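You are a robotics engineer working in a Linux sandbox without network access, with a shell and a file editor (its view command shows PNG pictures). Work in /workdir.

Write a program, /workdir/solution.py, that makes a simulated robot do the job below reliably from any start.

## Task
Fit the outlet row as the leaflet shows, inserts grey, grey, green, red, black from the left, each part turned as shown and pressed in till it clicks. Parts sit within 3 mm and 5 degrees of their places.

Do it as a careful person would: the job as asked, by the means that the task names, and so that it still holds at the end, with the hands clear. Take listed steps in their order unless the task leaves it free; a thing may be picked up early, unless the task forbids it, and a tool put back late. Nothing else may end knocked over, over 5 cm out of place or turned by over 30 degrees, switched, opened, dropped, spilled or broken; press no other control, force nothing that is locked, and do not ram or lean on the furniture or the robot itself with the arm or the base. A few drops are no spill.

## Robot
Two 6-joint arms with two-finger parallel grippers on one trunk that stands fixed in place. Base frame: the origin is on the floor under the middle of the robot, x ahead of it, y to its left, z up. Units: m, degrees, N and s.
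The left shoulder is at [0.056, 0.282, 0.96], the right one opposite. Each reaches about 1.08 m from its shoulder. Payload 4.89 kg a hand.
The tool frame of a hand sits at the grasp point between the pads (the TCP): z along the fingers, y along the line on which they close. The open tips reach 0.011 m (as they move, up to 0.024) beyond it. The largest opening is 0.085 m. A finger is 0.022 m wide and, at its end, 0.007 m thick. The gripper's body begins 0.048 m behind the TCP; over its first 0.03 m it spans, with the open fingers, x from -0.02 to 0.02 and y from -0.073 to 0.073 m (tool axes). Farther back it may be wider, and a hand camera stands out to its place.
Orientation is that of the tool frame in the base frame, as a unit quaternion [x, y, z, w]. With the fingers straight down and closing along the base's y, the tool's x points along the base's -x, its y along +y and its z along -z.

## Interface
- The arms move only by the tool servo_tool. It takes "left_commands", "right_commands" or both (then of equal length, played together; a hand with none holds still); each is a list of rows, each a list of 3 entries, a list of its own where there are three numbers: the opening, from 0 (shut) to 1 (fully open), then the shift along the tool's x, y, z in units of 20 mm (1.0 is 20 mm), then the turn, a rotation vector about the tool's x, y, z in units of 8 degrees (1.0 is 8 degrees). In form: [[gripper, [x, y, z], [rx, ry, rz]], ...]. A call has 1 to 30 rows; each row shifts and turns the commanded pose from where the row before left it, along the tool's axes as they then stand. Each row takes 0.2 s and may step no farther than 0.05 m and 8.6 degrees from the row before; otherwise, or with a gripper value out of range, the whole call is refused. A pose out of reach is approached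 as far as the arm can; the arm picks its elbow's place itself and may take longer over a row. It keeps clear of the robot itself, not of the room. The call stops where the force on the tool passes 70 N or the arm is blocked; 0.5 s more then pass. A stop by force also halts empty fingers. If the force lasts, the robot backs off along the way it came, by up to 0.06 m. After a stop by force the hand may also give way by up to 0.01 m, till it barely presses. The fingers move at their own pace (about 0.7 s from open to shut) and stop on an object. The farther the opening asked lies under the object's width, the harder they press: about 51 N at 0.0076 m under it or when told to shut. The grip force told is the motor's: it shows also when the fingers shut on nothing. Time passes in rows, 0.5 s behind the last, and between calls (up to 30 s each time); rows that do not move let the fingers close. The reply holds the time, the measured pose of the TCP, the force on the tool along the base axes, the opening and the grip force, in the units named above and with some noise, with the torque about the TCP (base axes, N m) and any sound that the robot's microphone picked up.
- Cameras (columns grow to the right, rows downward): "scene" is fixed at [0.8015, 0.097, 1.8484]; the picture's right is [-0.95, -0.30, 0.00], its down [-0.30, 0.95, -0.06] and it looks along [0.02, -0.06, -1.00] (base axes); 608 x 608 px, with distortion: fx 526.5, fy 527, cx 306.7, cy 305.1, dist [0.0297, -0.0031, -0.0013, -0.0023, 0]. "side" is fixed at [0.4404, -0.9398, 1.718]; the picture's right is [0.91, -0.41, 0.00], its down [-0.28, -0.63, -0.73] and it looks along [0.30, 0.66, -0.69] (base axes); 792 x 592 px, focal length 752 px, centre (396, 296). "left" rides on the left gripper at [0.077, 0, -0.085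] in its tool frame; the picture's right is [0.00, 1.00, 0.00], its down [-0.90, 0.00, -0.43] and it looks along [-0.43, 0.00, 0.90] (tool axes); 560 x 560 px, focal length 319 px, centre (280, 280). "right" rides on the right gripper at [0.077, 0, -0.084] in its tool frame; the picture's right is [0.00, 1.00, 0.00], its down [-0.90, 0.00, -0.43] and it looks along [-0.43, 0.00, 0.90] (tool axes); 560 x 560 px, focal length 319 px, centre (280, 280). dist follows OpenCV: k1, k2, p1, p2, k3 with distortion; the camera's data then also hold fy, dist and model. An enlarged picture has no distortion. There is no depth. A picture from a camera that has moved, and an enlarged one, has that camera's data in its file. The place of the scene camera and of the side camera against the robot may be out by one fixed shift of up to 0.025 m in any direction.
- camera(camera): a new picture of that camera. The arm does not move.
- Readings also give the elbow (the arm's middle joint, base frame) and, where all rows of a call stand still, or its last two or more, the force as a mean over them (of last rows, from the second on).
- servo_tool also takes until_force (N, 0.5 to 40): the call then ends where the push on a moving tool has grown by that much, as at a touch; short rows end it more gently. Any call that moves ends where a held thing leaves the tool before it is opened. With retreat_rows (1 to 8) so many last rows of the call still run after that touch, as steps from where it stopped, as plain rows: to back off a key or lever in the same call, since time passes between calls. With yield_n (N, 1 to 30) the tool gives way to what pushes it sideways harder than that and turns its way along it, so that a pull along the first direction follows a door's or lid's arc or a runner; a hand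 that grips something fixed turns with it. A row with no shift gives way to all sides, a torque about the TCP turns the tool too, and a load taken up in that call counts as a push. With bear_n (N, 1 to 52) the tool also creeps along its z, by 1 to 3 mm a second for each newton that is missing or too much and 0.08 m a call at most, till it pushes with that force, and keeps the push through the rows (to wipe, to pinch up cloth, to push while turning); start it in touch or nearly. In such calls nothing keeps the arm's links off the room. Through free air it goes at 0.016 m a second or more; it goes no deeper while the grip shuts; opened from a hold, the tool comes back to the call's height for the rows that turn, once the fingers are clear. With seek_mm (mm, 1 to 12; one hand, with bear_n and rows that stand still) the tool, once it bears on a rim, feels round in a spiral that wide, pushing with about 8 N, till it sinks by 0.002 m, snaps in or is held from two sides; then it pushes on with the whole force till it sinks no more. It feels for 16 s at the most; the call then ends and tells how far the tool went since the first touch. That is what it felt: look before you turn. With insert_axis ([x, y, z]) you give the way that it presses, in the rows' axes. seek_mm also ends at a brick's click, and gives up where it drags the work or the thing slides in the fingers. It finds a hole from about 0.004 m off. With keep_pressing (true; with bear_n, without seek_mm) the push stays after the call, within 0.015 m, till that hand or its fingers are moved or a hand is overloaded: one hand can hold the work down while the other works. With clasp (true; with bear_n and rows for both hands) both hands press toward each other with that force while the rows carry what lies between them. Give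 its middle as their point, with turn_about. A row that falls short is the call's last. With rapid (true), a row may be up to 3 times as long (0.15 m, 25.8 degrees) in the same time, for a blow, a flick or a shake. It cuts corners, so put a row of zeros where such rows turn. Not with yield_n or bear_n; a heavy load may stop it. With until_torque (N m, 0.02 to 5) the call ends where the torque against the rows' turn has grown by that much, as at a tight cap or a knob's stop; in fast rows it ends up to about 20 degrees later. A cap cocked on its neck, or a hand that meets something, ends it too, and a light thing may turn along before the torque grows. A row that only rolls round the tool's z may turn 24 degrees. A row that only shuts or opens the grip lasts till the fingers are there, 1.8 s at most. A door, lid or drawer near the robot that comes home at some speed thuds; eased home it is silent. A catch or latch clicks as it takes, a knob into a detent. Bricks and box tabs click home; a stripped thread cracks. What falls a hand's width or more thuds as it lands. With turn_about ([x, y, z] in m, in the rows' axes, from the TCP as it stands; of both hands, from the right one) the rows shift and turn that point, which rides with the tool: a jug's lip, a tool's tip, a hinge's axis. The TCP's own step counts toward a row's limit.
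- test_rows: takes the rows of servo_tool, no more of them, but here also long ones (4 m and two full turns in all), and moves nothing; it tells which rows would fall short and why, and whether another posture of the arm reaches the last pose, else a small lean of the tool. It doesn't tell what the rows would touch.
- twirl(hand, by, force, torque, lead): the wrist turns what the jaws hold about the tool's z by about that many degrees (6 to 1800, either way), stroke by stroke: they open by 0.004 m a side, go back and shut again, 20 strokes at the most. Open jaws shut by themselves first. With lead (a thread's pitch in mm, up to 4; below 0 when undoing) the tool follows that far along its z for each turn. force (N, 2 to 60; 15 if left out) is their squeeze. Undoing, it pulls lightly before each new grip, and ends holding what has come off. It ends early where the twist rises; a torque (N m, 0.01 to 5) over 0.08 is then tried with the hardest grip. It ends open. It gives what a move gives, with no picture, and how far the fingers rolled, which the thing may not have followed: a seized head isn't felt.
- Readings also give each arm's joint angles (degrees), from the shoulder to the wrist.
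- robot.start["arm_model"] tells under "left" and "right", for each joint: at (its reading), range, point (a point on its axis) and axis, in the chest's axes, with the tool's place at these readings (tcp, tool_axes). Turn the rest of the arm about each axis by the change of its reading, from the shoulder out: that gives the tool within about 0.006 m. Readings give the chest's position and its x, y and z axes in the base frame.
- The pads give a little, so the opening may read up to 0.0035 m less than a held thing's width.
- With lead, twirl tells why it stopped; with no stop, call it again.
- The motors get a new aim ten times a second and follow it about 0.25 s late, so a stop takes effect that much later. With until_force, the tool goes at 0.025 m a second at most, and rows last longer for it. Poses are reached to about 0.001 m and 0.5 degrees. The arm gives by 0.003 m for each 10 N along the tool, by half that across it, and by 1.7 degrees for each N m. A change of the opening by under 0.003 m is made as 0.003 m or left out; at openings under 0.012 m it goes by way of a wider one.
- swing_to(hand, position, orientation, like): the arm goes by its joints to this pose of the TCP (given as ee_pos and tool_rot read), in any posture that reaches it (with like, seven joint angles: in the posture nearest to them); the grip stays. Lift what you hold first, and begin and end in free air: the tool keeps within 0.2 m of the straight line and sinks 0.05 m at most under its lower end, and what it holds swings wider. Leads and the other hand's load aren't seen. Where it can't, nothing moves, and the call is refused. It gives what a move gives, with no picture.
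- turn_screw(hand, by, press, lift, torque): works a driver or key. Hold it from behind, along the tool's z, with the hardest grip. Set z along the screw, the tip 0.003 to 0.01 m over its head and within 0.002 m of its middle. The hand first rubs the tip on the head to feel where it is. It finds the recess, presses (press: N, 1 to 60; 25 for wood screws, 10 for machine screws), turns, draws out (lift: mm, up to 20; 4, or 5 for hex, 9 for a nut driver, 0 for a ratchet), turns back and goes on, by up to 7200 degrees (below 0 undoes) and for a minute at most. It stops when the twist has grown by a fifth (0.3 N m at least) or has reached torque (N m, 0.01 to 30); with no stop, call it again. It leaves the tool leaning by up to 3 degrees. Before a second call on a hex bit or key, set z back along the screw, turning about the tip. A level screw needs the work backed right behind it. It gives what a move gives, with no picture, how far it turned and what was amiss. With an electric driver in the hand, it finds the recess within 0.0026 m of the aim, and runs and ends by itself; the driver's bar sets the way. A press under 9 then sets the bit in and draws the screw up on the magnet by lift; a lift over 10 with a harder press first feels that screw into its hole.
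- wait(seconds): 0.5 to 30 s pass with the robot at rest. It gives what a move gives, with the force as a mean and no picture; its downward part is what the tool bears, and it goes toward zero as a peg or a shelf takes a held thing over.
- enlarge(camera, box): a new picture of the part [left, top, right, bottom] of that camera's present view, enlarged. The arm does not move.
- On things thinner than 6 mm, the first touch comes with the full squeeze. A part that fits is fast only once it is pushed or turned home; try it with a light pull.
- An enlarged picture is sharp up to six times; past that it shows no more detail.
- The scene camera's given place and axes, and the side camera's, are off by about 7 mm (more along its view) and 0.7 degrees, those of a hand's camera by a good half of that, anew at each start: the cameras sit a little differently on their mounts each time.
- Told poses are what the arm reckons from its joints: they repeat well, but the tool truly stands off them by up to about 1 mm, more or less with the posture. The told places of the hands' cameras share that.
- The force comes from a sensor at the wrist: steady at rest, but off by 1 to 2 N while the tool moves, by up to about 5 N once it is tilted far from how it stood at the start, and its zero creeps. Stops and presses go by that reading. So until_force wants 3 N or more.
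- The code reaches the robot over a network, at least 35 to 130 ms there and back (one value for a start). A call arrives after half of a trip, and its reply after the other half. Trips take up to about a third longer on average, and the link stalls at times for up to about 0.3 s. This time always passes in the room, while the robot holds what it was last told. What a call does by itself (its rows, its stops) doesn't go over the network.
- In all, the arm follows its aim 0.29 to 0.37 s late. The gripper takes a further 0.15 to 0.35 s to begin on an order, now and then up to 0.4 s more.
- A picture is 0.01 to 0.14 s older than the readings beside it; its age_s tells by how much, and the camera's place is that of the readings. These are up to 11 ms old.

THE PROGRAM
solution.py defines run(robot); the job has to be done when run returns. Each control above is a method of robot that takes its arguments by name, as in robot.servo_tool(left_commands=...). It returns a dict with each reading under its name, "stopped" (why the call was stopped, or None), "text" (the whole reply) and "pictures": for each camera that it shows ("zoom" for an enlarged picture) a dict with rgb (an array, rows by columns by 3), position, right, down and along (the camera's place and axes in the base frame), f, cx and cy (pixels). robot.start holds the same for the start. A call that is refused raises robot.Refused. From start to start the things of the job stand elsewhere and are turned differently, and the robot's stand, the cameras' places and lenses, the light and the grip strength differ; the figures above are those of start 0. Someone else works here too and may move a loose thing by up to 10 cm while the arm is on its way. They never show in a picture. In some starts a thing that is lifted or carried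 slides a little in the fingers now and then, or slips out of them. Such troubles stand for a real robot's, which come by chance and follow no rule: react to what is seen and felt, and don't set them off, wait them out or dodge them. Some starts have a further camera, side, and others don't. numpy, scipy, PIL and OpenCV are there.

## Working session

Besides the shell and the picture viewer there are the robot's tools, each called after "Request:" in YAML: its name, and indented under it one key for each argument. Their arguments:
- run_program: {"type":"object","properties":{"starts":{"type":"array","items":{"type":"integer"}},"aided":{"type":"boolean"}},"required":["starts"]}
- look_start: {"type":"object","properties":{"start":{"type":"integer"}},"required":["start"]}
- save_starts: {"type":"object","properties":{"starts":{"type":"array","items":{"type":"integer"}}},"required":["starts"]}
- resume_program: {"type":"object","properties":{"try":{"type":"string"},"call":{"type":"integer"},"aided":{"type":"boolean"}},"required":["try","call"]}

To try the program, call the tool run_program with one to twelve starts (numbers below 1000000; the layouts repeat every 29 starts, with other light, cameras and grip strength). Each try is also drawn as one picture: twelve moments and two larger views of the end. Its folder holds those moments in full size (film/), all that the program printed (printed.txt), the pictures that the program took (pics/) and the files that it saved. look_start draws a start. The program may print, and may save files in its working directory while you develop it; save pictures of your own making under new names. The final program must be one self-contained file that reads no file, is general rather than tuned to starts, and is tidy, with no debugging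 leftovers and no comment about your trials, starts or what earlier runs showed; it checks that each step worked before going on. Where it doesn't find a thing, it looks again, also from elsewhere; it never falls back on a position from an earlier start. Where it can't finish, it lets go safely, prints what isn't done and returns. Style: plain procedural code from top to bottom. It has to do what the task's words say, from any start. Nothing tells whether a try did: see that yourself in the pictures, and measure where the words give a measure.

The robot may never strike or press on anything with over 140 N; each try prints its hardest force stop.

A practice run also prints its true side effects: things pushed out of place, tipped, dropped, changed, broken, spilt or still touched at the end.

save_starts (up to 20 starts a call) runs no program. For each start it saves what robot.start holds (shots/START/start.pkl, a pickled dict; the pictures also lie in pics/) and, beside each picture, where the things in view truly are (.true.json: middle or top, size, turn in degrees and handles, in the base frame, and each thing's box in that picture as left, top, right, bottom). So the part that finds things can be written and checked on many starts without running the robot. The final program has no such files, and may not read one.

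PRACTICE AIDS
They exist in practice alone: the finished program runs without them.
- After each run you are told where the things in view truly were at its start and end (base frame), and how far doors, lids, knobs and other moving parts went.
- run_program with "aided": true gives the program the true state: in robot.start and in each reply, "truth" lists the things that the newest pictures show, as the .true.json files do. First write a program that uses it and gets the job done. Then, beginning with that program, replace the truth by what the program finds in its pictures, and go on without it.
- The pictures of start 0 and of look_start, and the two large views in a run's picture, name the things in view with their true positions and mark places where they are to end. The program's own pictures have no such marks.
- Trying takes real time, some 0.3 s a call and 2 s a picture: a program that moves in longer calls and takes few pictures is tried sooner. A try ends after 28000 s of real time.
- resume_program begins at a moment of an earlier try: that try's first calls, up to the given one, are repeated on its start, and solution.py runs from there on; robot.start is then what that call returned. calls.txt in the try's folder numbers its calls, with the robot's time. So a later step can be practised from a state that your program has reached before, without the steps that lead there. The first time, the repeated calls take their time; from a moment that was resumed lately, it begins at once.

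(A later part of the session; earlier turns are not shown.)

```bash
cd /workdir && cat src/c_vision.py
```

```text
# ---------------------------------------------------------------- seeing

def told_lens(picture):
    pose = shift(*np.multiply(picture["position"], 1000))
    axes = np.transpose([picture["right"], picture["down"], picture["along"]])
    pose[:3, :3] = Rotation.from_matrix(axes).as_matrix()
    return pose


def view_of(picture, hand):
    told = told_lens(picture)
    view = dict(told=told, pose=told @ cell["mount"][hand], f=picture["f"],
                centre=np.array([picture["cx"], picture["cy"]]) - 0.5,
                image=cv2.GaussianBlur(picture["rgb"].astype(np.float32), (0, 0), 0.8),
                hidden=np.zeros(picture["rgb"].shape[:2], np.uint8))
    for piece in hand_blocks(opening(hand)):
        hide(view, placed(tool(hand), piece))
    return view


def look(hand):
    return view_of(ask("camera", camera=hand)["pictures"][hand], hand)


def look_closely(hand, points):
    """An enlarged picture that holds the points."""
    first = cell["start"]["pictures"][hand]
    wide = dict(pose=tool(hand) @ cell["lens"][hand] @ cell["mount"][hand],
                f=first["f"], centre=np.array([first["cx"], first["cy"]]))
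    pixels, size = project(wide, points)[0], first["rgb"].shape[0]
    half = np.clip(np.ptp(pixels, axis=0).max() / 2 + 12, size / 12, size / 2)
    middle = np.clip((pixels.min(0) + pixels.max(0)) / 2, half, size - half)
    box = [int(round(v)) for v in np.r_[middle - half, middle + half]]
    return view_of(ask("enlarge", camera=hand, box=box)["pictures"]["zoom"], hand)


def project(view, points):
    local = placed(inv(view["pose"]), points)
    depth = np.maximum(local[..., 2], 1.0)
    return local[..., :2] / depth[..., None] * view["f"] + view["centre"], depth


def hide(view, corners):
    """Mark what a convex body covers in the picture."""
    hull = cv2.convexHull(np.clip(project(view, corners)[0], -20000, 20000).astype(np.int32))
    cv2.fillConvexPoly(view["hidden"], hull, 1)
    cv2.polylines(view["hidden"], [hull], True, 1, 7)


def sample(image, pixels, border=0):
    pixels = np.atleast_3d(pixels.astype(np.float32)) if pixels.ndim > 2 else pixels.astype(np.float32)[None]
    return cv2.remap(image, pixels, None, cv2.INTER_LINEAR, borderValue=border)


def in_sight(view, points):
    return sample(view["hidden"], project(view, points)[0], 1)[0] == 0


def trace(view, edges, pose, reach):
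    """Look for each edge sample within the reach. Gives the samples' places, for each the normal of the plane
    through the lens and the edge found and its gap from that plane, and which were in sight and which found."""
    points = placed(pose, edges[:, :3])
    outward = edges[:, 3:5] @ pose[:3, :2].T
    wall_shows = ((view["pose"][:3, 3] - points) * outward).sum(1) * edges[:, 6] > 0
    points = points - np.outer(wall_shows * np.abs(edges[:, 6]), pose[:3, 2])
    pixels, depth = project(view, points)
    along = project(view, points + 0.1 * tangents(edges) @ pose[:3, :3].T)[0] - pixels
    along /= norm(along, axis=1)[:, None] + 1e-9
    across = along[:, ::-1] * [1, -1]
    across[((project(view, points + 0.1 * outward)[0] - pixels) * across).sum(1) < 0] *= -1
    span = max(2, int(round(reach * view["f"] / np.median(depth))))
    steps = np.arange(-span - 2, span + 3)
    strip = pixels[:, None] + across[:, None] * steps[:, None]
    profile = sum(sample(view["image"], strip + side * along[:, None]) for side in (-1.5, 0, 1.5)) / 3
    change = (profile[:, 2:] - profile[:, :-2]) / 2
    strength = np.where(edges[:, 5:6] * change.sum(2) < 0, 0, norm(change, axis=2))
    middle, before, after = strength[:, 1:-1], strength[:, :-2], strength[:, 2:]
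    peaks = np.where((middle >= before) & (middle >= after), middle, 0)
    best = np.arange(len(edges)), (peaks * np.exp(-(steps[2:-2] / span) ** 2)).argmax(1)
    bend = np.minimum(before[best] + after[best] - 2 * middle[best], -1e-6)
    found_at = pixels + across * (steps[2:-2][best[1]] + (before[best] - after[best]) / (2 * bend))[:, None]
    rays = np.c_[(found_at - view["centre"]) / view["f"], np.ones(len(edges))]
    planes = np.cross(rays, np.c_[along, np.zeros(len(edges))]) @ view["pose"][:3, :3].T
    planes /= norm(planes, axis=1)[:, None] + 1e-9
    seen = ~sample(view["hidden"], strip, 1).any(1)
    gaps = ((points - view["pose"][:3, 3]) * planes).sum(1)
    return points, planes, gaps, seen, seen & (peaks[best] > 2.5 + 0.012 * profile.mean((1, 2)))


def grain(view, pose):
    """The distance from an edge that still counts as lying on it."""
    return 0.25 + 0.6 * norm(pose[:3, 3] - view["pose"][:3, 3]) / view["f"]


def support(view, edges, pose, slack=1.0):
    """The share of the edge samples in sight that the picture bears out, in the worse of the two directions."""
    near = slack * grain(view, pose)
    gaps, seen, found = trace(view, edges, pose, 1.5 * near)[2:]
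    on_edge = found & (np.abs(gaps) < near)
    lengthwise = np.abs(edges[:, 3]) < np.abs(edges[:, 4])
    return min(on_edge[group].sum() / max(seen[group].sum(), 0.4 * min(group.sum(), 60), 1)
               for group in (lengthwise, ~lengthwise))


# How far a fit may leave its first guess: in x, y, z, and turning about them.
LYING = (10, 10, 0.05, 0.01, 0.01, 10)
LEVEL = (10, 10, 10, 0.01, 0.01, 10)
FREE = (10, 10, 10, 5, 5, 10)


def fit(view, edges, guess, freedom, reach=3.0, *more):
    """The pose near the guess at which the edges lie on those in the picture; more pairs of view and edges may follow."""
    pose, near = guess, grain(view, guess)
    stiffness = 1 / np.square(freedom)
    for span in np.geomspace(max(reach, near), near, 6):
        traces = [trace(*pair, pose, span) for pair in ((view, edges), *more)]
        points, planes, gaps, _, found = map(np.concatenate, zip(*traces))
        points, planes, gaps = points[found], planes[found], gaps[found]
        slope = np.c_[planes, np.radians(np.cross(points - pose[:3, 3], planes))]
        slope = np.c_[slope[:, :3] @ pose[:3, :3], slope[:, 3:] @ pose[:3, :3]]
        drift, step = np.r_[offset(guess, pose)], np.zeros(6)
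        for scale in span * np.array([1, 0.5, 0.25, 0.2, 0.2]):
            weight = 1 / (scale ** 2 + (gaps + slope @ step) ** 2)
            step = -np.linalg.solve(slope.T @ (slope * weight[:, None]) + np.diag(stiffness),
                                    slope.T @ (weight * gaps) + stiffness * drift)
        pose = pose @ twist(step[:3], step[3:])
    return pose


def best_fit(view, edges, guesses, freedom, reach):
    return max((fit(view, edges, guess, freedom, reach) for guess in guesses), key=lambda pose: support(view, edges, pose))


def edge_field(view, pixels, blur):
    """On a grid of pixels: the edges, as vectors at twice their normals' angles, and where the picture is hidden."""
    flat = np.log(sample(cv2.GaussianBlur(view["image"], (0, 0), blur), pixels) + 25)
    dx, dy = cv2.Sobel(flat, -1, 1, 0, scale=1 / 8), cv2.Sobel(flat, -1, 0, 1, scale=1 / 8)
    field = np.dstack([(dx * dx - dy * dy).sum(2), 2 * (dx * dy).sum(2)])
    field /= norm(field, axis=2, keepdims=True) + 0.003
    hidden = cv2.dilate(sample(view["hidden"], pixels, 1), np.ones((3, 3))) > 0
    field[hidden] = 0
    return field, hidden


def propose(view, edges, floor, span, yaws, count, grid=1.5):
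    """Scores and likely poses of a flat outline whose part lies on the floor, within the span round its origin."""
    steps = np.arange(-span, span + grid, grid)
    xs, ys = np.meshgrid(steps, steps)
    pixels = project(view, placed(floor, np.dstack([xs, ys, np.full_like(xs, edges[0, 2])])))[0]
    blur = 0.4 * grid * view["f"] / (view["pose"][2, 3] - floor[2, 3])
    field = cv2.split(cv2.GaussianBlur(edge_field(view, pixels, blur)[0], (0, 0), 0.7))
    radius = int(norm(edges[:, :2], axis=1).max() / grid) + 2
    scores = []
    for yaw in yaws:
        cells = np.round(placed(turn(z=yaw), edges[:, :3])[:, 1::-1] / grid).astype(int) + radius
        doubled = 2 * (np.arctan2(edges[:, 4], edges[:, 3]) + np.radians(yaw))
        score = 0
        for layer, weights in zip(field, (np.cos(doubled), np.sin(doubled))):
            kernel = np.zeros((2 * radius + 1,) * 2, np.float32)
            np.add.at(kernel, tuple(cells.T), weights / len(edges))
            score = score + cv2.filter2D(layer, -1, kernel, borderType=cv2.BORDER_CONSTANT)
        scores.append(score)
    best, which = np.max(scores, 0), np.argmax(scores, 0)
    poses = []
    for _ in range(count):
        row, column = np.unravel_index(best.argmax(), best.shape)
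        poses.append((best[row, column], floor @ shift(steps[column], steps[row]) @ turn(z=yaws[which[row, column]])))
        cv2.circle(best, (int(column), int(row)), max(3, min(radius // 2, 20)), -1, -1)
    return poses
```

```bash
cd /workdir && cat src/d_find.py
```

```text
# ---------------------------------------------------------------- finding the panel

def lens_on(point, distance, yaw, lean):
    """The tool pose from which the hand's camera looks at the point."""
    return shift(*point) @ turn(z=yaw) @ turn(y=-lean) @ DOWN @ shift(*-(LENS + LENS_AXIS * distance))


def solve_mount(sightings, floor=None):
    """How the camera sits on its hand, and where the level panel is, from several looks at it."""
    probes = block((-120, 120), (-55, 55), (PANEL_TOP,))
    first = sightings[0][1]

    def unpack(x):
        x_y = first[:2, 3] + x[6:8]
        height = first[2, 3] + x[8] if floor is None else floor
        return twist(x[:3], x[3:6]), shift(*x_y, height) @ turn(z=heading(first) + x[9])

    def misfit(x):
        mount, panel = unpack(x)
        gaps = [placed(view["told"] @ mount @ inv(view["pose"]) @ seen, probes) - placed(panel, probes)
                for view, seen in sightings]
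        return np.r_[np.ravel(gaps), x[:3] * 0.1, x[3:6]]

    answer = least_squares(misfit, np.zeros(10), loss="soft_l1", f_scale=0.5)
    return *unpack(answer.x), np.sqrt(np.mean(answer.fun[:-6] ** 2))


def spot_panel(hand):
    """A first idea of the panel's pose, from high above the bench."""
    for x, y in ((740, 90), (700, 30), (780, 140)):
        go(hand, shift(x, SIDE[hand] * y, 1000) @ DOWN)
        view = look(hand)
        guesses = [propose(view, OUTLINE["panel"], shift(x + 80, 0, floor), 330, np.arange(-110, -69, 2), 1, 3)[0]
                   for floor in range(700, 781, 20)]
        panel = fit(view, OUTLINE["panel"], max(guesses, key=lambda guess: guess[0])[1], LEVEL, 8)
        if support(view, OUTLINE["panel"], panel) > 0.45:
            return panel
    raise Trouble("the panel was not found")


def measure_panel(hand):
    """Calibrate the hand's camera on the panel, and feel how high the panel's end is."""
    panel, side = spot_panel(hand), -SIDE[hand]
    sightings = []
    for yaw, lean in ((70, 10), (0, 25), (-70, 10), (0, 0), (35, 15), (-35, 15)):
        pose = lens_on(placed(panel, (side * 100, 0, PANEL_TOP)), 250, yaw, lean)
        if len(sightings) == 4 or not reachable(hand, pose):
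            continue
        go(hand, pose)
        view = look_closely(hand, placed(panel, block((side * -20, side * 205), (-55, 55), (PANEL_TOP,))))
        seen = propose(view, OUTLINE["panel"], shift(*panel[:3, 3]), 240, [heading(panel)], 1)[0][1]
        seen = fit(view, OUTLINE["panel"], fit(view, OUTLINE["panel"], seen, LEVEL, 6), FREE, 1.5)
        if support(view, OUTLINE["panel"], seen) > 0.45 and apart(seen, panel) < 20:
            sightings.append((view, seen))
    if len(sightings) < 3:
        raise Trouble("the panel could not be measured")
    panel = solve_mount(sightings)[1]
    above = shift(*placed(panel, (side * 190, 0, PANEL_TOP + tip(0) + 10))) @ DOWN
    go(hand, shift(z=30) @ above, above, jaws=0)
    if not sink(hand, 20, step=1):
        raise Trouble("the panel is not where it was seen")
    floor = tool(hand)[2, 3] - tip(0) - PANEL_TOP
    rise(hand, 50, jaws=FULL_OPENING)
    cell["mount"][hand], cell["panel"][hand], _ = solve_mount(sightings, floor)


LEAFLET = shift(y=195) @ turn(x=59)


def measure_leaflet(hand):
    """See how far the leaflet that stands behind the work reaches out on this hand's side."""
    go(hand, shift(780, SIDE[hand] * 205, 1000) @ DOWN)
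    view, face, widths = look(hand), cell["panel"][hand] @ LEAFLET, np.arange(105, 306, 5)
    strips = [block(-SIDE[hand] * (width + np.arange(-4, 5, 2)), range(10, 130, 5), (0,)) for width in widths]
    whiteness = np.array([colour_at(view, placed(face, strip))[2] for strip in strips])
    fall = np.nan_to_num(whiteness[:-2] / whiteness[2:])
    cell["leaflet"][hand] = widths[fall.argmax() + 2] if fall.max() > 1.25 else widths[-1]
    note("leaflet", hand, cell["leaflet"][hand], round(fall.max(), 2), round(np.sort(fall)[-4], 2))


# ---------------------------------------------------------------- finding the parts

TOP = {"box": np.vstack([rectangle(63, 63, 44, 0), rectangle(40, 40, 44, 0)]),
       "insert": rectangle(24, 36, 36.6, 0), "jack": both(rectangle, 8, 0.5, 16.2, 0, y=6.5),
       "frame": both(rectangle, 340, 1, 12.4, 0, y=34.5), "cover": rectangle(47, 47, 13.3, 0)}
HUES = {"box": ["orange"], "insert": ["red", "green", "dark"], "jack": ["blue"], "frame": ["dark"], "cover": ["white"]}
YAWS = {"box": np.arange(0, 90, 5), "insert": np.arange(0, 90, 5), "jack": np.arange(0, 180, 10),
        "frame": np.arange(-120, -59, 2), "cover": np.arange(0, 90, 5)}


def colour_at(view, points):
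    seen = points[in_sight(view, points)]
    return np.median(sample(view["image"], project(view, seen)[0])[0], axis=0) + 8 if len(seen) else np.full(3, np.nan)


def hues(colours):
    """Names for colours that are given as shares of the bench's."""
    red, green, blue = np.moveaxis(np.log(colours), -1, 0)
    return np.select([(red - green > 0.4) & (blue - green > -0.05), red - blue > 0.3, (blue - red > 0.65) & (blue - green > 0.35),
                      green - red > 0.45, (blue - red > 0.1) & (green > 0.1), blue - red > 0.1],
                     ["red", "orange", "blue", "green", "white", "dark"], "bench")


def gap_to(part, points):
    """How far the points are from the block that holds the part; below 0 inside it."""
    size = np.array(SIZE[part["kind"]])
    beyond = np.abs(placed(inv(part["pose"]), points) - (0, 0, size[2] / 2)) - size / 2
    return norm(np.maximum(beyond, 0), axis=-1) + np.minimum(beyond.max(-1), 0)


def overlap(a, b):
    return any(gap_to(one, placed(other["pose"], OUTLINE[other["kind"]][:, :3] * (0.8, 0.8, 0.3))).min() < 0
               for one, other in ((a, b), (b, a)))


def as_in_leaflet(pose, hand):
    """Of the two headings at which a part looks the same, the one that needs less turning, clockwise by choice."""
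    relative = heading(inv(cell["panel"][hand]) @ pose)
    return pose if -40.5 <= relative < 139.5 else pose @ turn(z=180)


def inspect(hand, kind, guess, colours=None):
    """Look closely at what may be a part: gives its colour and exact pose, or None."""
    view = look_closely(hand, corners_of({"kind": kind, "pose": guess}))
    shade(view, hand, guess)
    outline, choices = OUTLINE[kind], []
    if kind == "cover" and not on_bench({"kind": kind, "pose": guess}):
        # Its sides show only down to the frame, and in the shade they may be as dark as that.
        rim = cell["panel"][hand][2, 3] + SEAT["frame"] + SIZE["frame"][2]
        walls = np.clip(placed(guess, outline[:, :3])[:, 2] - rim, 0, outline[:, 6])
        outline = np.vstack([np.c_[outline[:, :6], walls], np.c_[outline[:, :6], 0 * walls]])
    for quarter in (0,) if kind in ("box", "frame") else (0, 90):
        starts = [guess @ shift(x, y) @ turn(z=quarter) for x, y in itertools.product((0, 5, -5), repeat=2)]
        rough = best_fit(view, outline, starts, LYING, 4)
        for colour in colours or MARKS[kind]:
            marks = MARKS[kind][colour]
            pose = fit(view, np.vstack([outline, marks]) if colour else outline, rough, LYING, 1)
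            scores = [support(view, edges, pose, 1.5) for edges in (outline, marks)]
            if kind == "cover":
                scores.append(1 - support(view, moved(HOLLOW, z=SIZE[kind][2]), pose, 1.5))
            choices.append((scores, {"kind": kind, "colour": colour, "pose": as_in_leaflet(pose, hand)}))
    scores, part = max(choices, key=lambda choice: sum(choice[0]))
    note("inspect", hand, kind, part["colour"], fmt(part["pose"]), np.round(scores, 2), np.round(sorted(sum(c[0]) for c in choices)[::-1][1:2], 2))
    return part if min(scores) > 0.5 else None


def plate(panel):
    """The corners of the blocks that make up the panel's top."""
    return [placed(panel @ shift(x, y), block((-width / 2, width / 2), (-depth / 2, depth / 2), (39, PANEL_TOP)))
            for x, y, width, depth in ([(0, 0, 410, 110)] if cell["fitted"] else STRIPS)]


def shade(view, hand, pose):
    """Mark what the panel hides of a part that lies on the bench."""
    panel = cell["panel"][hand]
    if pose[2, 3] < panel[2, 3] + 5:
        for corners in plate(panel):
            hide(view, corners)


def forget(part):
    cell["loose"] = [other for other in cell["loose"] if other is not part]


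def remember(part):
    cell["loose"] = [other for other in cell["loose"] if not overlap(part, other)] + [part]


def still_there(view, part):
    edges = OUTLINE[part["kind"]]
    return 1 if tipped(part) else support(view, edges, fit(view, edges, part["pose"], LYING, 2.5), 1.3)


def scan(hand):
    """Add the parts that the hand's camera sees from where it is to the map of loose parts."""
    view, panel = look(hand), cell["panel"][hand]
    bench = cell["bench"][hand] = colour_at(view, placed(panel, block(range(-450, 451, 10), range(-160, 171, 10), (0,))))
    shade(view, hand, panel)
    for kind in SIZE:
        if kind not in [step[0] for step in cell["to_do"]]:
            continue
        floor = shift(*view["pose"][:2, 3] + view["pose"][:2, 2] * 200, panel[2, 3])
        for score, pose in propose(view, OUTLINE[kind], floor, 280, YAWS[kind], 1 if kind == "frame" else 10):
            if score < 0.25 or placed(inv(panel), pose[:3, 3])[1] > 260:
                continue
            pose = fit(view, OUTLINE[kind], pose, LYING, 10 if kind == "cover" else 3)
            hue = str(hues(colour_at(view, placed(pose, TOP[kind][:, :3])) / bench))
            score = support(view, OUTLINE[kind], pose, 1.3)
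            if hue not in HUES[kind] or score < (0.7 if kind == "frame" else 0.4):
                continue
            if any(still_there(view, part) > score - 0.1 for part in cell["loose"] if overlap(part, {"kind": kind, "pose": pose})):
                continue
            colours = {"red": ["red"], "green": ["green"], "dark": ["grey", "black"]}[hue] if kind == "insert" else None
            part = inspect(hand, kind, pose, colours)
            if part:
                remember(part)


def survey(hand, spots):
    for x, y, z in spots:
        go(hand, shift(x, SIDE[hand] * y, z) @ DOWN, jaws=FULL_OPENING)
        scan(hand)


SURVEY = [(760, 60, 1000), (760, 300, 980), (880, 330, 980)]
SECOND_SURVEY = [(840, 110, 930), (700, 170, 940), (720, 420, 960), (850, 470, 960), (870, 230, 930)]


def missing():
    """The kinds and colours of which fewer parts are known than are still to be fitted."""
    known = Counter((part["kind"], part["colour"]) for part in cell["loose"])
    return Counter(step[:2] for step in cell["to_do"]) - known


def hand_at_work():
    return max(SIDE, key=lambda hand: apart(tool(hand), park_pose(hand)))


def search(wanted, near):
    """Look for the wanted kinds of part from ever more places, the nearest to the given pose first."""
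    spots = [(hand, spot) for spots in (SURVEY, SECOND_SURVEY)
             for hand in sorted(SIDE, key=lambda hand: -SIDE[hand] * near[1, 3])
             for spot in sorted(spots, key=lambda spot: apart(shift(spot[0] - 50, SIDE[hand] * spot[1]), near))]
    for hand, spot in spots:
        if not any(missing()[name] for name in wanted):
            return
        call_up(hand)
        rise(hand, spot[2] - tool(hand)[2, 3])
        survey(hand, [spot])


def mislay(part):
    """Note that it is no longer known just how a part lies."""
    forget(part)
    cell["lost"] = part


def lost(part, why):
    mislay(part)
    return Trouble(why)


def slipped():
    load, cell["load"] = cell["load"], None
    part = {**load["part"], "pose": tool(load["hand"]) @ load["held"]}
    return lost(part, f"the {part['kind']} slipped out of the fingers")


def look_round(hand, middle, span, count):
    """Pictures of what lies within the span round a point, from as many sides as asked if the arm can."""
    views = []
    for yaw, lean in [(130, 5), (-130, 5)] * (count > 3) + [(-60, 10), (60, 10), (0, 0), (0, 20), (40, 25), (-40, 25)]:
        station = lens_on(middle, 250, yaw, lean)
        if len(views) < count and reachable(hand, station) and clearance(hand, station, FULL_OPENING, None) > 25:
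            call_up(hand)
            rise(hand, station[2, 3] - tool(hand)[2, 3])
            go(hand, station, jaws=FULL_OPENING)
            views.append(look_closely(hand, middle + block((-span, span), (-span, span), (0,))))
    return views


def blobs(views, bench, kind, middle, span):
    """Points round the middle at which every view shows a patch of this kind of part's colour, the likeliest first."""
    known, radius = cell["loose"] + cell["fitted"], min(SIZE[kind][:2]) / 2
    steps, panel = np.arange(-span, span + 1, 4), cell["panel"]["left"]
    points = block(middle[0] + steps, middle[1] + steps, panel[2, 3] + np.arange(8, 100, 8))
    nearness = np.exp(-(norm(points[:, :2] - middle[:2], axis=1) / 35) ** 2)
    score = np.where(placed(inv(panel), points)[:, 1] > -195, 1 + 6 * nearness, 0)
    for view in views:
        explained = {**view, "hidden": np.zeros_like(view["hidden"])}
        for part in known:
            hide(explained, corners_of(part))
        for corners in plate(panel):
            hide(explained, corners)
        hide(explained, placed(panel @ LEAFLET, block((-cell["leaflet"]["left"], cell["leaflet"]["right"]), (0, 150), (0,))))
        size = radius * view["f"] / norm(middle - view["pose"][:3, 3])
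        colours = (view["image"] + 8) / bench
        tinted = np.isin(hues(colours), HUES[kind] + ["white"] * (kind == "insert")).astype(np.uint8)
        for contour in cv2.findContours(tinted, cv2.RETR_LIST, cv2.CHAIN_APPROX_SIMPLE)[0]:
            if cv2.contourArea(contour) < 3 * size ** 2:
                cv2.fillPoly(tinted, [contour], 1)
        weight = np.minimum(norm(np.log(colours), axis=2) / 0.7, 1) * np.where(explained["hidden"], 0.4, 1)
        tinted = np.where(view["hidden"], 0.2, tinted * weight).astype(np.float32)
        patches = np.maximum(cv2.GaussianBlur(tinted, (0, 0), 0.6 * size) - 0.8 * cv2.GaussianBlur(tinted, (0, 0), 1.8 * size), 0.02)
        score *= sample(patches, project(view, points)[0].reshape(len(steps), -1, 2), 0.1).ravel()
    for part in known:
        score[gap_to(part, points) < -3 - 10 * (part["kind"] != "frame")] = 0
    for _ in range(10):
        point = points[score.argmax()]
        if score.max() > 0.06 ** len(views):
            yield point
        score[norm((points - point) * (1, 1, 0.7), axis=1) < max(radius, 12)] = 0


def attitudes(kind):
    """Rotations that cover the ways in which a part may lie."""
    if kind == "frame":
        angles = block(np.arange(-110, -69, 2.5), (-3, 0, 3), np.arange(-80, 81, 10))
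        return Rotation.from_euler("ZYX", angles, degrees=True).as_matrix()
    angles = [(way, tilt, spin) for tilt in range(0, 181, 15) for spin in range(0, 180 if kind == "jack" else 90, 15)
              for way in np.linspace(0, 360, int(23 * np.sin(np.radians(tilt))) + 1, endpoint=False)]
    return Rotation.from_euler("ZYZ", angles, degrees=True).as_matrix()


def lookalikes(kind, pose):
    """Poses that are easily taken for this one."""
    if kind == "frame":
        return [pose @ shift(x) for x in SLOT_X]
    centre = shift(z=SIZE[kind][2] / 2)
    flips = Rotation.create_group("O").as_rotvec(degrees=True) if kind == "jack" else [(0, 0, 0), (180, 0, 0)]
    return [pose @ centre @ turn(*flip) @ inv(centre) for flip in flips]


def guess_poses(views, kind, point):
    """Rough poses of a part whose middle is near the point, from trying every attitude against the views' edges."""
    turns, grid = attitudes(kind), 0.5 if kind == "jack" else 1.25
    centre, keep = np.array([0, 0, SIZE[kind][2] / 2]), slice(None, None, 1 + len(WIRE[kind]) // 140)
    spots = point + np.einsum("rij,nj->rni", turns, WIRE[kind][keep, :3] - centre)
    ahead = spots + np.einsum("rij,nj->rni", turns, tangents(WIRE[kind][keep]))
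    moves = point + 2.4 * grid * block(range(-6, 7), range(-6, 7), range(-7, 8))
    radius = int(0.7 * norm(SIZE[kind]) / grid) + 24
    cells = np.mgrid[-radius:radius + 1, -radius:radius + 1][::-1].transpose(1, 2, 0)
    nudges = block(range(-20, 21, 2), range(-20, 21, 2), (0,))[:, :2].astype(int) @ (1, 2 * radius + 1)
    total = 0
    for view in views:
        origin, depth = project(view, point)
        scale = grid * view["f"] / depth
        field, hidden = edge_field(view, origin + cells * scale, 0.4 * scale)
        layers = [cv2.dilate(field @ (np.cos(angle), np.sin(angle)), np.ones((3, 3))) for angle in np.arange(12) * np.pi / 6]
        layers = np.array([(cv2.GaussianBlur(layer ** 3, (0, 0), 1.2) - 0.25) * ~hidden for layer in layers], np.float32)
        pixels = project(view, spots)[0]
        along = project(view, ahead)[0] - pixels
        layer = np.round(np.arctan2(along[..., 0], -along[..., 1]) * 12 / np.pi).astype(int) % 12
        column, row = np.moveaxis(np.clip(np.round((pixels - origin) / scale).astype(int), 20 - radius, radius - 20) + radius, -1, 0)
        index = np.ravel_multi_index((layer, row, column), layers.shape)
        shown = facing(kind, (view["pose"][:3, 3] - point) @ turns + centre)[:, keep]
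        shown &= norm(along, axis=2) * grid > 0.4 * scale
        scores = np.array([layers.ravel()[np.unique(one[seen])[:, None] + nudges].sum(0) for one, seen in zip(index, shown)])
        across, down = np.clip(np.round((project(view, moves)[0] - origin) / scale / 2).astype(int) + 10, 0, 20).T
        total = total + scores[:, across * 21 + down]
    poses = []
    for best in np.argsort(-total.max(1))[:16]:
        poses.append(shift(*moves[total[best].argmax()]))
        poses[-1][:3, :3] = turns[best]
    return [pose @ shift(*-centre) for pose in poses]


def wire_in(view, kind, pose):
    """The edge samples of a part that the view should show, thinned out where they fall on one another."""
    edges = WIRE[kind][facing(kind, placed(inv(pose), view["pose"][:3, 3]))]
    pixels, depth = project(view, placed(pose, edges[:, :3]))
    return edges[np.unique(np.round(pixels * depth.mean() / view["f"] / 2.5), axis=0, return_index=True)[1]]


def settle(views, kind, pose):
    """Fit a part's edges all round to the views. Gives by how many the edges borne out lead, their share, and the pose."""
    for reach in (SIZE[kind][1] / 14, 1.0):
        pairs = [(view, wire_in(view, kind, pose)) for view in views]
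        pose = fit(*pairs[0], pose, (10,) * 6, reach, *pairs[1:])
    hits = count = 0
    for view, edges in pairs:
        gaps, seen, found = trace(view, edges, pose, 2 * grain(view, pose))[2:]
        hits, count = hits + (found & (np.abs(gaps) < 1.3 * grain(view, pose))).sum(), count + seen.sum()
    return hits - 0.45 * count, hits / max(count, 0.6 * sum(len(edges) for _, edges in pairs)), pose


def has_room(kind, pose):
    """Whether a part can be at the pose without being in the bench, the panel, the leaflet or one of its like."""
    panel, middle = cell["panel"]["left"], middle_of(kind, pose)
    core = middle + 0.8 * (placed(pose, WIRE[kind][:, :3]) - middle)
    x, y, z = placed(inv(panel), core).T
    in_plate = [(abs(x - a) < width / 2 - 2) & (abs(y - b) < depth / 2 - 2) & (abs(z - 45) < 5) for a, b, width, depth in STRIPS]
    x, _, z = placed(inv(panel @ LEAFLET), middle)
    in_leaflet = z < 5 and 10 - cell["leaflet"]["left"] < x < cell["leaflet"]["right"] - 10
    others = [part for part in cell["loose"] + cell["fitted"] if part["kind"] == kind]
    return (lowest(kind, pose) > panel[2, 3] - 4 and not np.any(in_plate) and not in_leaflet
            and all(norm(middle - middle_of(kind, part["pose"])) > 0.7 * min(SIZE[kind]) for part in others))


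def is_borne(kind, pose):
    """Whether a part at the pose has its middle over what it touches of the bench, the panel and the other parts."""
    panel, points = cell["panel"]["left"], placed(pose, WIRE[kind][:, :3])
    gaps = [gap_to(part, points) for part in cell["loose"] + cell["fitted"] + [{"kind": "panel", "pose": panel}]]
    touching = points[np.min(gaps + [points[:, 2] - panel[2, 3]], axis=0) < 5, :2].astype(np.float32)
    return len(touching) > 0 and cv2.pointPolygonTest(cv2.convexHull(touching), middle_of(kind, pose)[:2].tolist(), True) > -12


def place_in_space(hand, kind, middle, span, count):
    """The pose of a part not yet known that lies within the span round the middle, any way up, or None."""
    views = look_round(hand, middle, max(span, SIZE[kind][0] / 2 + 15), count)
    best = 0, 0, None
    for point in blobs(views, cell["bench"][hand], kind, middle, span) if span else [middle]:
        if best[1] < 0.7 and len(views) > 1:
            fits = [settle(views, kind, guess) for guess in guess_poses(views, kind, point)]
            fits += [settle(views, kind, guess) for guess in lookalikes(kind, max(fits, key=lambda one: one[0])[2])]
            fits = [one for one in fits if has_room(kind, one[2]) and is_borne(kind, one[2])]
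            best = max([best] + fits, key=lambda one: one[0])
            note("blob", vec(point), [(round(one[0]), round(float(one[1]), 2), round(slant(one[2]))) for one in sorted(fits, key=lambda one: -one[0])[:5]])
    note("placed", kind, best[2] is not None and (vec(middle_of(kind, best[2])), round(slant(best[2])), round(lowest(kind, best[2]), 1)))
    return best[2] if best[1] > 0.62 or (best[1] > 0.55 and (span or slant(best[2]) < 35)) else None


def track_down(part):
    """Find a lost part again. It may have been moved on the bench, or have fallen and lie any way up."""
    kind, name, panel = part["kind"], (part["kind"], part["colour"]), cell["panel"]["left"]
    middle = np.r_[middle_of(kind, part["pose"])[:2], panel[2, 3] + 30]
    elsewhere = placed(panel, block(range(-450, 451, 150), (-120, 0, 120), (30,)))
    for spot in [middle] + sorted(elsewhere, key=lambda spot: norm(spot - middle)):
        if not missing()[name]:
            break
        hand = hand_at_work() if abs(spot[1]) < 100 else hand_for(shift(*spot))
        pose = place_in_space(hand, kind, spot, 120, 3)
        if pose is not None:
            pose = place_in_space(hand, kind, middle_of(kind, pose), 0, 5)
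        if pose is not None:
            sunk = panel[2, 3] - lowest(kind, pose)
            pose = shift(z=sunk if sunk > -1.5 else 0) @ pose
            found = {**part, "pose": pose}
            found = found if tipped(found) else inspect(hand, kind, pose, [part["colour"]])
            cell["loose"] += [found] if found else []
        scan(hand)
    search([name], shift(*middle))
    if missing()[name]:
        raise Gone(f"the {kind} was not found again")
    cell["lost"] = None
```

```bash
cd /workdir && cat src/e_handle.py
```

```text
# ---------------------------------------------------------------- choosing a grip

# Ways to hold a part: the fingertips' height above its underside, the width between the pads, the
# most that the hand may lean, and the quarter turns at which the fingers may stand round it.
ALL_ROUND = (0, 90, 180, 270)
HOLDS = {"box": [(33.0, 69.3, 30, ALL_ROUND)],
         "insert": [(18.0, 69.0, 30, ALL_ROUND), (31.5, 44.5, 0, ALL_ROUND)],
         "jack": [(9.7, 17.0, 30, (0, 180))],
         "frame": [(7.4, 14.8, 30, (90, 270))],
         "cover": [(6.8, 55.0, 30, ALL_ROUND), (10.9, 55.0, 0, ALL_ROUND)]}


def grips_for(kind):
    """Each grip has the tool's pose in the part's frame, the width held and the opening that clears it,
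    the part's pose on the spot where it is set down, and whether it may tumble when let go there."""
    for rank, (height, width, most_lean, quarters) in enumerate(HOLDS[kind]):
        leans = [lean for lean in (0, 10, -10, 15, -15, 20, -20, 25, -25, 30, -30) if abs(lean) <= most_lean]
        for lean, quarter, x in itertools.product(leans, quarters, (35.5, -35.5) if kind == "frame" else (0,)):
            pose = shift(x, 0, height) @ turn(z=quarter) @ turn(y=-lean) @ DOWN @ shift(z=-tip(width))
            yield {"pose": pose, "height": height, "width": width, "open": width + (5 if kind == "jack" else 8),
                   "lean": abs(lean), "cost": abs(lean) + 40 * rank, "rest": np.eye(4), "tumbles": False}


# Where the pads may take a part that has tipped over: the height above its underside, and its widths there.
WAISTS = {"box": [(43.0, 69.3, 69.3), (12.0, 63.0, 63.0)], "insert": [(26.7, 69.0, 69.0)],
          "jack": [(8.1, 17.0, 15.0)], "cover": [(6.6, 55.0, 55.0)]}
# The slants at which it may then be let go, and what each costs: from up to 30 degrees it falls upright.
SLANTS = {0: 0, 15: 6, 30: 20, 90: 200, 95: 210, 180: 400}


def rolling_grips(part):
    """Grips in which the hand can roll a part about the line on which the fingers close."""
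    kind, pose = part["kind"], part["pose"]
    body, reach = corners_of({**part, "pose": np.eye(4)}), 0.3 * SIZE[kind][0]
    for (height, *widths), quarter, angle in itertools.product(WAISTS[kind], ALL_ROUND, range(-180, 180, 5)):
        width, attitude = widths[quarter % 180 // 90], turn(z=quarter) @ turn(y=-angle) @ DOWN
        lean = slant(pose @ attitude @ DOWN)
        if lean > 51 or wrist_turn(pose @ attitude) > 140 or (width < SIZE[kind][0] - 3 and abs(angle) < 80):
            continue
        for slope, sign in itertools.product(SLANTS, (1, -1)):
            end_lean = abs((angle - sign * slope + 180) % 360 - 180)
            rest = turn(y=sign * slope) @ turn(z=-quarter) @ shift(z=-SIZE[kind][2] / 2)
            rest = shift(z=-lowest(kind, rest)) @ rest
            for aside, depth in itertools.product((0, reach, -reach), (9, 6, 3, 0, -2, -4) if end_lean <= 50 else ()):
                grip = turn(z=quarter) @ shift(aside, 0, height) @ turn(y=-angle) @ DOWN @ shift(z=depth - tip(width))
                tips = block((-11, 11), (-width / 2, width / 2), (tip(width),))
                if (placed(inv(grip), body)[:, 2].min() > -44 and placed(rest @ grip, tips)[:, 2].min() > 1.4
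                        and placed(pose @ grip, tips)[:, 2].min() > cell["panel"]["left"][2, 3] + 1.4):
                    yield {"pose": grip, "height": 0, "width": width, "open": SIZE[kind][1] + 8, "rest": rest, "tumbles": True,
                           "cost": SLANTS[slope] + max(lean, end_lean) + 0.2 * (lean + end_lean) - 1.5 * depth + 0.5 * abs(aside)}


def clearance(hand, pose, jaws, part):
    """The least gap between the hand, coming straight down to the pose, and anything but the part."""
    points = placed(pose, hand_points(jaws))
    panel = cell["panel"][hand]
    blocks = [(other["pose"], SIZE[other["kind"]]) if not tipped(other) else
              (shift(*middle_of(other["kind"], other["pose"])), np.multiply(SIZE[other["kind"]][1], (1.3, 1.3, 0.6)))
              for other in cell["loose"] + cell["fitted"] if other is not part]
    blocks += [(panel @ shift(x, y), (width, depth, PANEL_TOP)) for x, y, width, depth in STRIPS]
    left, right = (cell["leaflet"][side] for side in SIDE)
    leaflet = panel @ LEAFLET @ shift((right - left) / 2, 150, -10)
    gaps = [points[points[:, 2].argmin(), 2] - panel[2, 3] - 8 if placed(inv(pose), points[points[:, 2].argmin()])[2] < -40 else 100]
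    for origin, (width, depth, height) in blocks + [(leaflet, (left + right, 300, 10))]:
        local = placed(inv(origin), points)
        beyond = np.c_[np.abs(local[:, :2]) - (width / 2, depth / 2), local[:, 2] - height]
        gaps.append((norm(np.maximum(beyond, 0), axis=1) + np.minimum(beyond.max(1), 0)).min())
    return min(gaps)


def carry_height(hand):
    """The lowest height at which a part safely clears everything."""
    tops = [corners_of(part)[:, 2].max() for part in cell["loose"] + cell["fitted"]]
    return max(tops + [cell["panel"][hand][2, 3] + PANEL_TOP]) + 20


def lifted(hand, pose, grip):
    """The tool pose that holds the part above the given pose of it, high enough to clear everything."""
    sag = 55 if grip["tumbles"] else 0
    return shift(z=max(carry_height(hand) + sag - pose[2, 3], 30)) @ pose @ grip["pose"]


def wrist_turn(pose):
    return abs(heading(pose @ DOWN))


def bumps_at(pose):
    """How often fingers that stood like this have met something."""
    return sum(apart(pose, bump) < 15 and abs(pose[:3, 1] @ bump[:3, 1]) > 0.9 for bump in cell["bumps"])


def plan(part, goal, most_lean, least_gap=1.5):
    """The best hand and grip for taking the part to the goal, which is given in the panel's frame."""
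    options = []
    for hand, grip, quarter in itertools.product(SIDE, grips_for(part["kind"]), ALL_ROUND if part["kind"] == "box" else (0,)):
        start, end = part["pose"] @ turn(z=quarter), cell["panel"][hand] @ goal
        turns = [wrist_turn(pose @ grip["pose"]) for pose in (start, end)]
        bumps = bumps_at(start @ grip["pose"])
        if grip["lean"] <= most_lean and max(turns) < 140 and bumps < 2:
            far_side = -SIDE[hand] * (start[1, 3] + end[1, 3])
            options.append((grip["cost"] + 0.06 * sum(turns) + 0.01 * far_side + 100 * bumps, hand, grip, start, end))
    for _, hand, grip, start, end in sorted(options, key=lambda option: option[0]):
        if (reachable(hand, lifted(hand, start, grip), lifted(hand, end, grip), start @ grip["pose"], end @ grip["pose"])
                and clearance(hand, start @ grip["pose"], grip["open"], part) > least_gap):
            return hand, grip, start
    return None


# ---------------------------------------------------------------- picking up and setting down

def call_up(hand):
    """Clear the bench of the other hand."""
    other = OTHER[hand]
    if apart(tool(other), park_pose(other)) > 20:
        travel(other, park_pose(other))


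def travel(hand, goal, jaws=None):
    """Go to the goal by way of a height at which the fingers clear everything."""
    floor = carry_height(hand) + 35
    stations = [shift(z=max(0, floor - pose[2, 3])) @ pose for pose in (tool(hand), goal)]
    go(hand, *stations, goal, jaws=jaws)


def pick(hand, part, grip, pose):
    """Take the part and lift it."""
    kind, closing = part["kind"], (pose @ grip["pose"])[:3, 1]
    up = (0, 0, 1) - closing * closing[2]
    up /= norm(up)
    call_up(hand)
    headroom = max(68 - grip["height"], 45) if on_bench(part) or grip["tumbles"] else 35
    travel(hand, shift(*up * headroom) @ pose @ grip["pose"], jaws=max(grip["open"], 45))
    if not grip["tumbles"]:
        seen = inspect(hand, kind, pose, [part["colour"]])
        if not seen:
            raise lost(part, f"the {kind} is not where it was")
        part["pose"] = seen["pose"]
        pose = min((seen["pose"] @ turn(z=quarter) for quarter in ALL_ROUND), key=lambda turned: norm(offset(turned, pose)[1]))
    goal = pose @ grip["pose"]
    cell["jaws"][hand] = grip["open"]
    line_up(hand, shift(*up * (headroom - 12)) @ goal)
    sink(hand, (tool(hand) - goal)[:3, 3] @ up, 6, 3, up)
    if (tool(hand) - goal)[:3, 3] @ up > 3:
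        cell["bumps"].append(goal)
        raise lost(part, f"the fingers met something on the way to the {kind}")
    set_jaws(hand, grip["width"] - (7 if kind == "jack" else 3.5))
    note("gripped", round(opening(hand), 1), cell["reply"][hand + "_gripper_force"], vec(tool(hand)[:3, 3] - goal[:3, 3]))
    if not (holding(hand) and -4 < opening(hand) - grip["width"] < 2.5):
        raise lost(part, f"the fingers did not close on the {kind}")
    forget(part)
    cell["latched"] = False
    held = inv(grip["pose"])
    held[[0, 2], 3] = (inv(tool(hand)) @ pose)[[0, 2], 3]
    cell["load"] = {"hand": hand, "part": part, "grip": grip, "held": held}
    go(hand, shift(z=lifted(hand, pose, grip)[2, 3] - goal[2, 3]) @ tool(hand), step=25)


def see_held():
    """Measure how the part sits in the fingers, in which it may have slid."""
    hand, part, grip, held = (cell["load"][key] for key in ("hand", "part", "grip", "held"))
    if not holding(hand):
        raise slipped()
    guess, edges = tool(hand) @ held, edges_of(part)
    view = look_closely(hand, corners_of({**part, "pose": guess}))
    tipping = (5, 0.01) if abs(held[1, 0]) > 0.7 else (0.01, 5)
    firm = fit(view, edges, guess, LYING, 2.5)
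    pads = tool(hand) @ shift(z=tip(grip["width"]) - 5)
    starts = [shift(z=-drop) @ pads @ turn(y=angle) @ inv(pads) @ guess for angle in (0, 10, -10) for drop in (0, 3, 6, 9)]
    slid = best_fit(view, edges, starts, (10, 10, 10, *tipping, 10), 2.5)
    pose = slid if support(view, edges, slid) > support(view, edges, firm) + 0.15 else firm
    note("held", vec(np.r_[offset(guess, firm)][[0, 1, 5]], 2), round(support(view, edges, firm), 2), "SLID" if pose is slid else "free", vec(np.r_[offset(guess, slid)]), round(support(view, edges, slid), 2))
    if support(view, edges, pose, 1.5) < 0.45:
        raise Trouble(f"the {part['kind']} sits badly in the fingers")
    cell["load"]["held"] = inv(tool(hand)) @ pose


def let_go(height):
    """Open the fingers where the part now rests, and rise."""
    load, cell["load"] = cell["load"], None
    hand, part = load["hand"], load["part"]
    pose = tool(hand) @ load["held"]
    if load["grip"]["tumbles"]:
        mislay({**part, "pose": pose})
    else:
        part["pose"] = as_in_leaflet(shift(*pose[:3, 3]) @ turn(z=heading(pose)), hand)
        cell["loose"].append(part)
    set_jaws(hand, load["grip"]["open"] if load["grip"]["tumbles"] else load["grip"]["width"] + 5)
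    rise(hand, height)


def on_bench(part):
    return lowest(part["kind"], part["pose"]) < cell["panel"]["left"][2, 3] + 5


def foot_of(part):
    """Points all over the part's plan, just above the bench."""
    points = np.vstack([placed(part["pose"], WIRE[part["kind"]][::2, :3]), corners_of(part)])
    points[:, 2] = cell["panel"]["left"][2, 3] + 5
    return points


def room_round(part, pose):
    """The least gap between the part, standing on the bench at the pose, and the other parts."""
    there = {**part, "pose": pose}
    return min([min(gap_to(other, foot_of(there)).min(), gap_to(there, foot_of(other)).min())
                for other in cell["loose"] if other is not part and on_bench(other)] + [100])


def gap_to_panel(part):
    return gap_to({"kind": "panel", "pose": cell["panel"]["left"]}, foot_of(part)).min()


def free_spots(part, near, room=20):
    """Places on the bench, in the panel's frame, with room to grip the part again; the handiest first."""
    panel, spots = cell["panel"]["left"], []
    for x, y in itertools.product(range(-390, 391, 15), range(-150, 151, 10)):
        there = {**part, "pose": panel @ shift(x, y)}
        if abs(y) + SIZE[part["kind"]][1] / 2 < 170 and gap_to_panel(there) > room + 2:
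            spots.append((apart(there["pose"], near), shift(x, y)))
    spots.sort(key=lambda spot: spot[0])
    return (spot for _, spot in spots if room_round(part, panel @ spot) > room)


def set_down(spot):
    hand, part, grip, held = (cell["load"][key] for key in ("hand", "part", "grip", "held"))
    pose = cell["panel"][hand] @ spot
    go(hand, lifted(hand, pose, grip), shift(z=30) @ pose @ inv(held))
    sink(hand, 40, 5, 3)
    note("set down", vec((tool(hand) @ held)[:3, 3] - pose[:3, 3]))
    let_go(60)
    part["pose"][2, 3] = pose[2, 3]


def way_down(hand, part, grip, spots):
    """The first of the spots, with a turn, at which the part can be set down in this grip, or None."""
    for quarter, spot in itertools.product((0, 90, -90, 180) if grip["tumbles"] else (0, 90)[:1 + (part["kind"] != "frame")], spots):
        spot = spot @ turn(z=quarter) @ grip["rest"]
        pose = cell["panel"][hand] @ spot
        if (wrist_turn(pose @ grip["pose"]) < 140 and reachable(hand, lifted(hand, pose, grip), pose @ grip["pose"])
                and clearance(hand, pose @ grip["pose"], grip["open"], part) > 5):
            return spot
    return None


def set_aside():
    """Put what is held on the nearest free spot."""
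    hand, part, grip = (cell["load"][key] for key in ("hand", "part", "grip"))
    spot = way_down(hand, part, grip, list(free_spots(part, tool(hand))))
    if spot is None:
        raise Trouble(f"there is no room to set the {part['kind']} down")
    set_down(spot)


def roll(part):
    """Take a part that has tipped over and set it down on a roomy spot, upright or nearer to it. Tells whether it could."""
    pose = part["pose"]
    near = shift(780, np.clip(pose[1, 3], -330, 330))
    spots = [spot for room in (50, 35, 22) for spot in itertools.islice(free_spots(part, near, room), 0, 40, 8)]
    hands = sorted(SIDE, key=lambda hand: -SIDE[hand] * pose[1, 3])[:1 if abs(pose[1, 3]) > 200 else 2]
    for grip in sorted(rolling_grips(part), key=lambda grip: grip["cost"] + 100 * bumps_at(pose @ grip["pose"])):
        start = pose @ grip["pose"]
        for hand in hands:
            if clearance(hand, start, grip["open"], part) > 2 and reachable(hand, start, lifted(hand, pose, grip)):
                spot = way_down(hand, part, grip, spots)
                if spot is not None:
                    note("roll", hand, round(slant(pose)), "->", round(slant(spot)), fmt(start @ DOWN), "->", fmt(cell["panel"][hand] @ spot @ grip["pose"] @ DOWN))
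                    pick(hand, part, grip, pose)
                    set_down(spot)
                    return True
    return False


def relay(part, goal):
    """Move the part to a spot from which one hand can take it to the goal. Tells whether that could be done."""
    panel = cell["panel"]["left"]
    spots = list(itertools.islice(free_spots(part, panel @ shift(goal[0, 3], -120)), 0, 60, 6))
    for spot in spots + [spot @ turn(z=90) for spot in spots if part["kind"] != "frame"]:
        way = plan(part, spot, 30)
        pose, part["pose"] = part["pose"], panel @ spot
        onward = way and plan(part, goal, MOST_LEAN[part["kind"]])
        part["pose"] = pose
        if onward:
            note("relay", way[0], way[1]["lean"], vec(spot[:3, 3]))
            pick(way[0], part, *way[1:])
            set_down(spot)
            return True
    return False


# ---------------------------------------------------------------- touching and sliding

def pressing_point(part):
    """The opening with which to press on a part, and the fingertips' pose on it; if it slants, at its highest."""
    kind, pose = part["kind"], part["pose"]
    if slant(pose) > 4:
        points = placed(pose, WIRE[kind][:, :3])
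        return 0, shift(*points[points[:, 2] > points[:, 2].max() - 3].mean(0) - pose[:3, 3]) @ level(pose)
    if kind == "insert":
        jaws, x, z = {"grey": (0, 0, 30.3), "red": (18, 0, 41.8)}.get(part["colour"], (0, 0, 36.5))
    else:
        jaws, x, z = {"box": (0, 0, 4.1), "jack": (0, 0, 16.2), "frame": (0, 35.5, 12.4), "cover": (41, 0, 13.3)}[kind]
    return jaws, pose @ shift(x, 0, z)


def touch(first_hand, part, towards=(0, 0, 0)):
    """Rest the fingertips on the part, if need be off its middle in the given direction.
    Gives the hand that does so and how much higher than thought the part lies."""
    jaws, point = pressing_point(part)
    stances = sorted((point @ turn(z=quarter) for quarter in ALL_ROUND), key=lambda pose: abs(heading(pose)))
    headroom = max(corners_of(part)[:, 2].max(), cell["panel"][first_hand][2, 3] + PANEL_TOP, point[2, 3]) + 10 - point[2, 3]
    asides = (0, 2, 4, 6, 8, 11, 15)
    for lean, aside, stance, hand in itertools.product((0, 10, 20), asides, stances[:3], (first_hand, OTHER[first_hand])):
        pose = shift(*np.multiply(towards, aside)) @ stance @ turn(y=-lean) @ DOWN @ shift(z=-tip(jaws))
        if reachable(hand, pose, shift(z=headroom + 30) @ pose) and clearance(hand, pose, jaws, part) > 1.5:
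            break
    else:
        raise Trouble(f"the fingers cannot get at the {part['kind']}")
    call_up(hand)
    if apart(tool(hand), pose) > 50:
        travel(hand, shift(z=headroom + 10) @ pose, jaws=jaws)
    else:
        go(hand, shift(z=max(headroom + 10, tool(hand)[2, 3] - pose[2, 3])) @ pose, jaws=jaws)
    line_up(hand, shift(z=headroom) @ pose, twisted=0.5)
    if not sink(hand, headroom + (14 if tipped(part) else 8), 4, 2):
        raise lost(part, f"the {part['kind']} is not under the fingers")
    return hand, tool(hand)[2, 3] - pose[2, 3]


def lift_off(hand):
    rise(hand, carry_height(hand) + 25 - tool(hand)[2, 3])


def drag(hand, part, move):
    """Slide and turn the part by the move, given in the base frame, with the fingertips resting on it."""
    way = placed(move, part["pose"][:3, 3]) - part["pose"][:3, 3]
    hand, excess = touch(hand, part, way / max(norm(way), 1))
    note("drag", hand, round(excess, 1), vec(way), round(heading(move), 2))
    if excess > 4:
        raise lost(part, f"the fingers met something above the {part['kind']}")
    end = move @ tool(hand)
    servo(hand, line(tool(hand), end, 2.5) + [end] * 2, bear_n=6)
    note("dragged", vec(np.r_[offset(end, tool(hand))]))
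    part["pose"] = move @ part["pose"]
    lift_off(hand)
    return hand


def hand_for(pose):
    return "left" if pose[1, 3] > 0 else "right"


def slide_clear(part):
    """Slide a part that cannot be gripped and lifted where it lies to where it has more room."""
    panel, start = cell["panel"]["left"], part["pose"]
    room, depth = room_round(part, start), gap_to_panel(part)
    covered = depth < -1.5 and slant(start) < 4
    for distance, angle in itertools.product((20, 35, 50, 65), (0, 180) if covered else range(0, 360, 45)):
        way = panel[:3, :3] @ turn(z=angle)[:3, 0] * distance
        path = [{**part, "pose": shift(*way * share) @ start} for share in (0.25, 0.5, 0.75, 1)]
        end = path[-1]
        if (gap_to_panel(end) < 8 or np.abs(placed(inv(panel), foot_of(end))[:, 1]).max() > 175
                or any(room_round(part, there["pose"]) < min(room, 4) - 0.5 or gap_to_panel(there) < min(depth, 4) - 0.5 for there in path)):
            continue
        if slant(start) > 4:
            better = min(room_round(part, end["pose"]), gap_to_panel(end)) > min(room, depth, 30) + 12
        else:
            better = any(clearance("left", end["pose"] @ grip["pose"], grip["open"], part) > 6
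                         for grip in grips_for(part["kind"]) if grip["cost"] == 0)
        if better:
            drag(hand_for(start), part, shift(*way))
            return
    raise Trouble(f"the {part['kind']} cannot be got at")


def in_tunnel(part):
    x, y, _ = placed(inv(cell["panel"]["left"]), part["pose"][:3, 3])
    return part["kind"] == "jack" and on_bench(part) and abs(x) < 185 and abs(y) < 40


def fish_out(part):
    """Take a jack that lies under the panel out through the nearest opening."""
    hand, fallen = hand_for(part["pose"]), tipped(part)
    if fallen:
        # It is nearly a cube, so it can be slid and gripped as if it stood upright.
        under = np.r_[middle_of("jack", part["pose"])[:2], cell["panel"][hand][2, 3]]
        part["pose"] = shift(*under - part["pose"][:3, 3]) @ level(part["pose"])
    for _ in range(4):
        panel = cell["panel"][hand]
        lies = inv(panel) @ part["pose"]
        middle = panel @ shift(min(SLOT_X, key=lambda x: abs(x - lies[0, 3]))) @ turn(z=90 * round(heading(lies) / 90))
        if apart(middle, part["pose"]) < 1.5 and norm(offset(middle, part["pose"])[1]) < 6:
            break
        hand = drag(hand, part, middle @ inv(part["pose"]))
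        seen = not fallen and inspect(hand, "jack", middle)
        if not seen:
            return mislay(part)
        part["pose"] = seen["pose"]
    for spot in itertools.islice(free_spots(part, part["pose"]), 20):
        way = plan(part, spot, 0, least_gap=-6)
        if way:
            pick(way[0], part, {**way[1], "tumbles": fallen}, way[2])
            return set_aside()
    raise Trouble("the jack under the panel cannot be reached")
```

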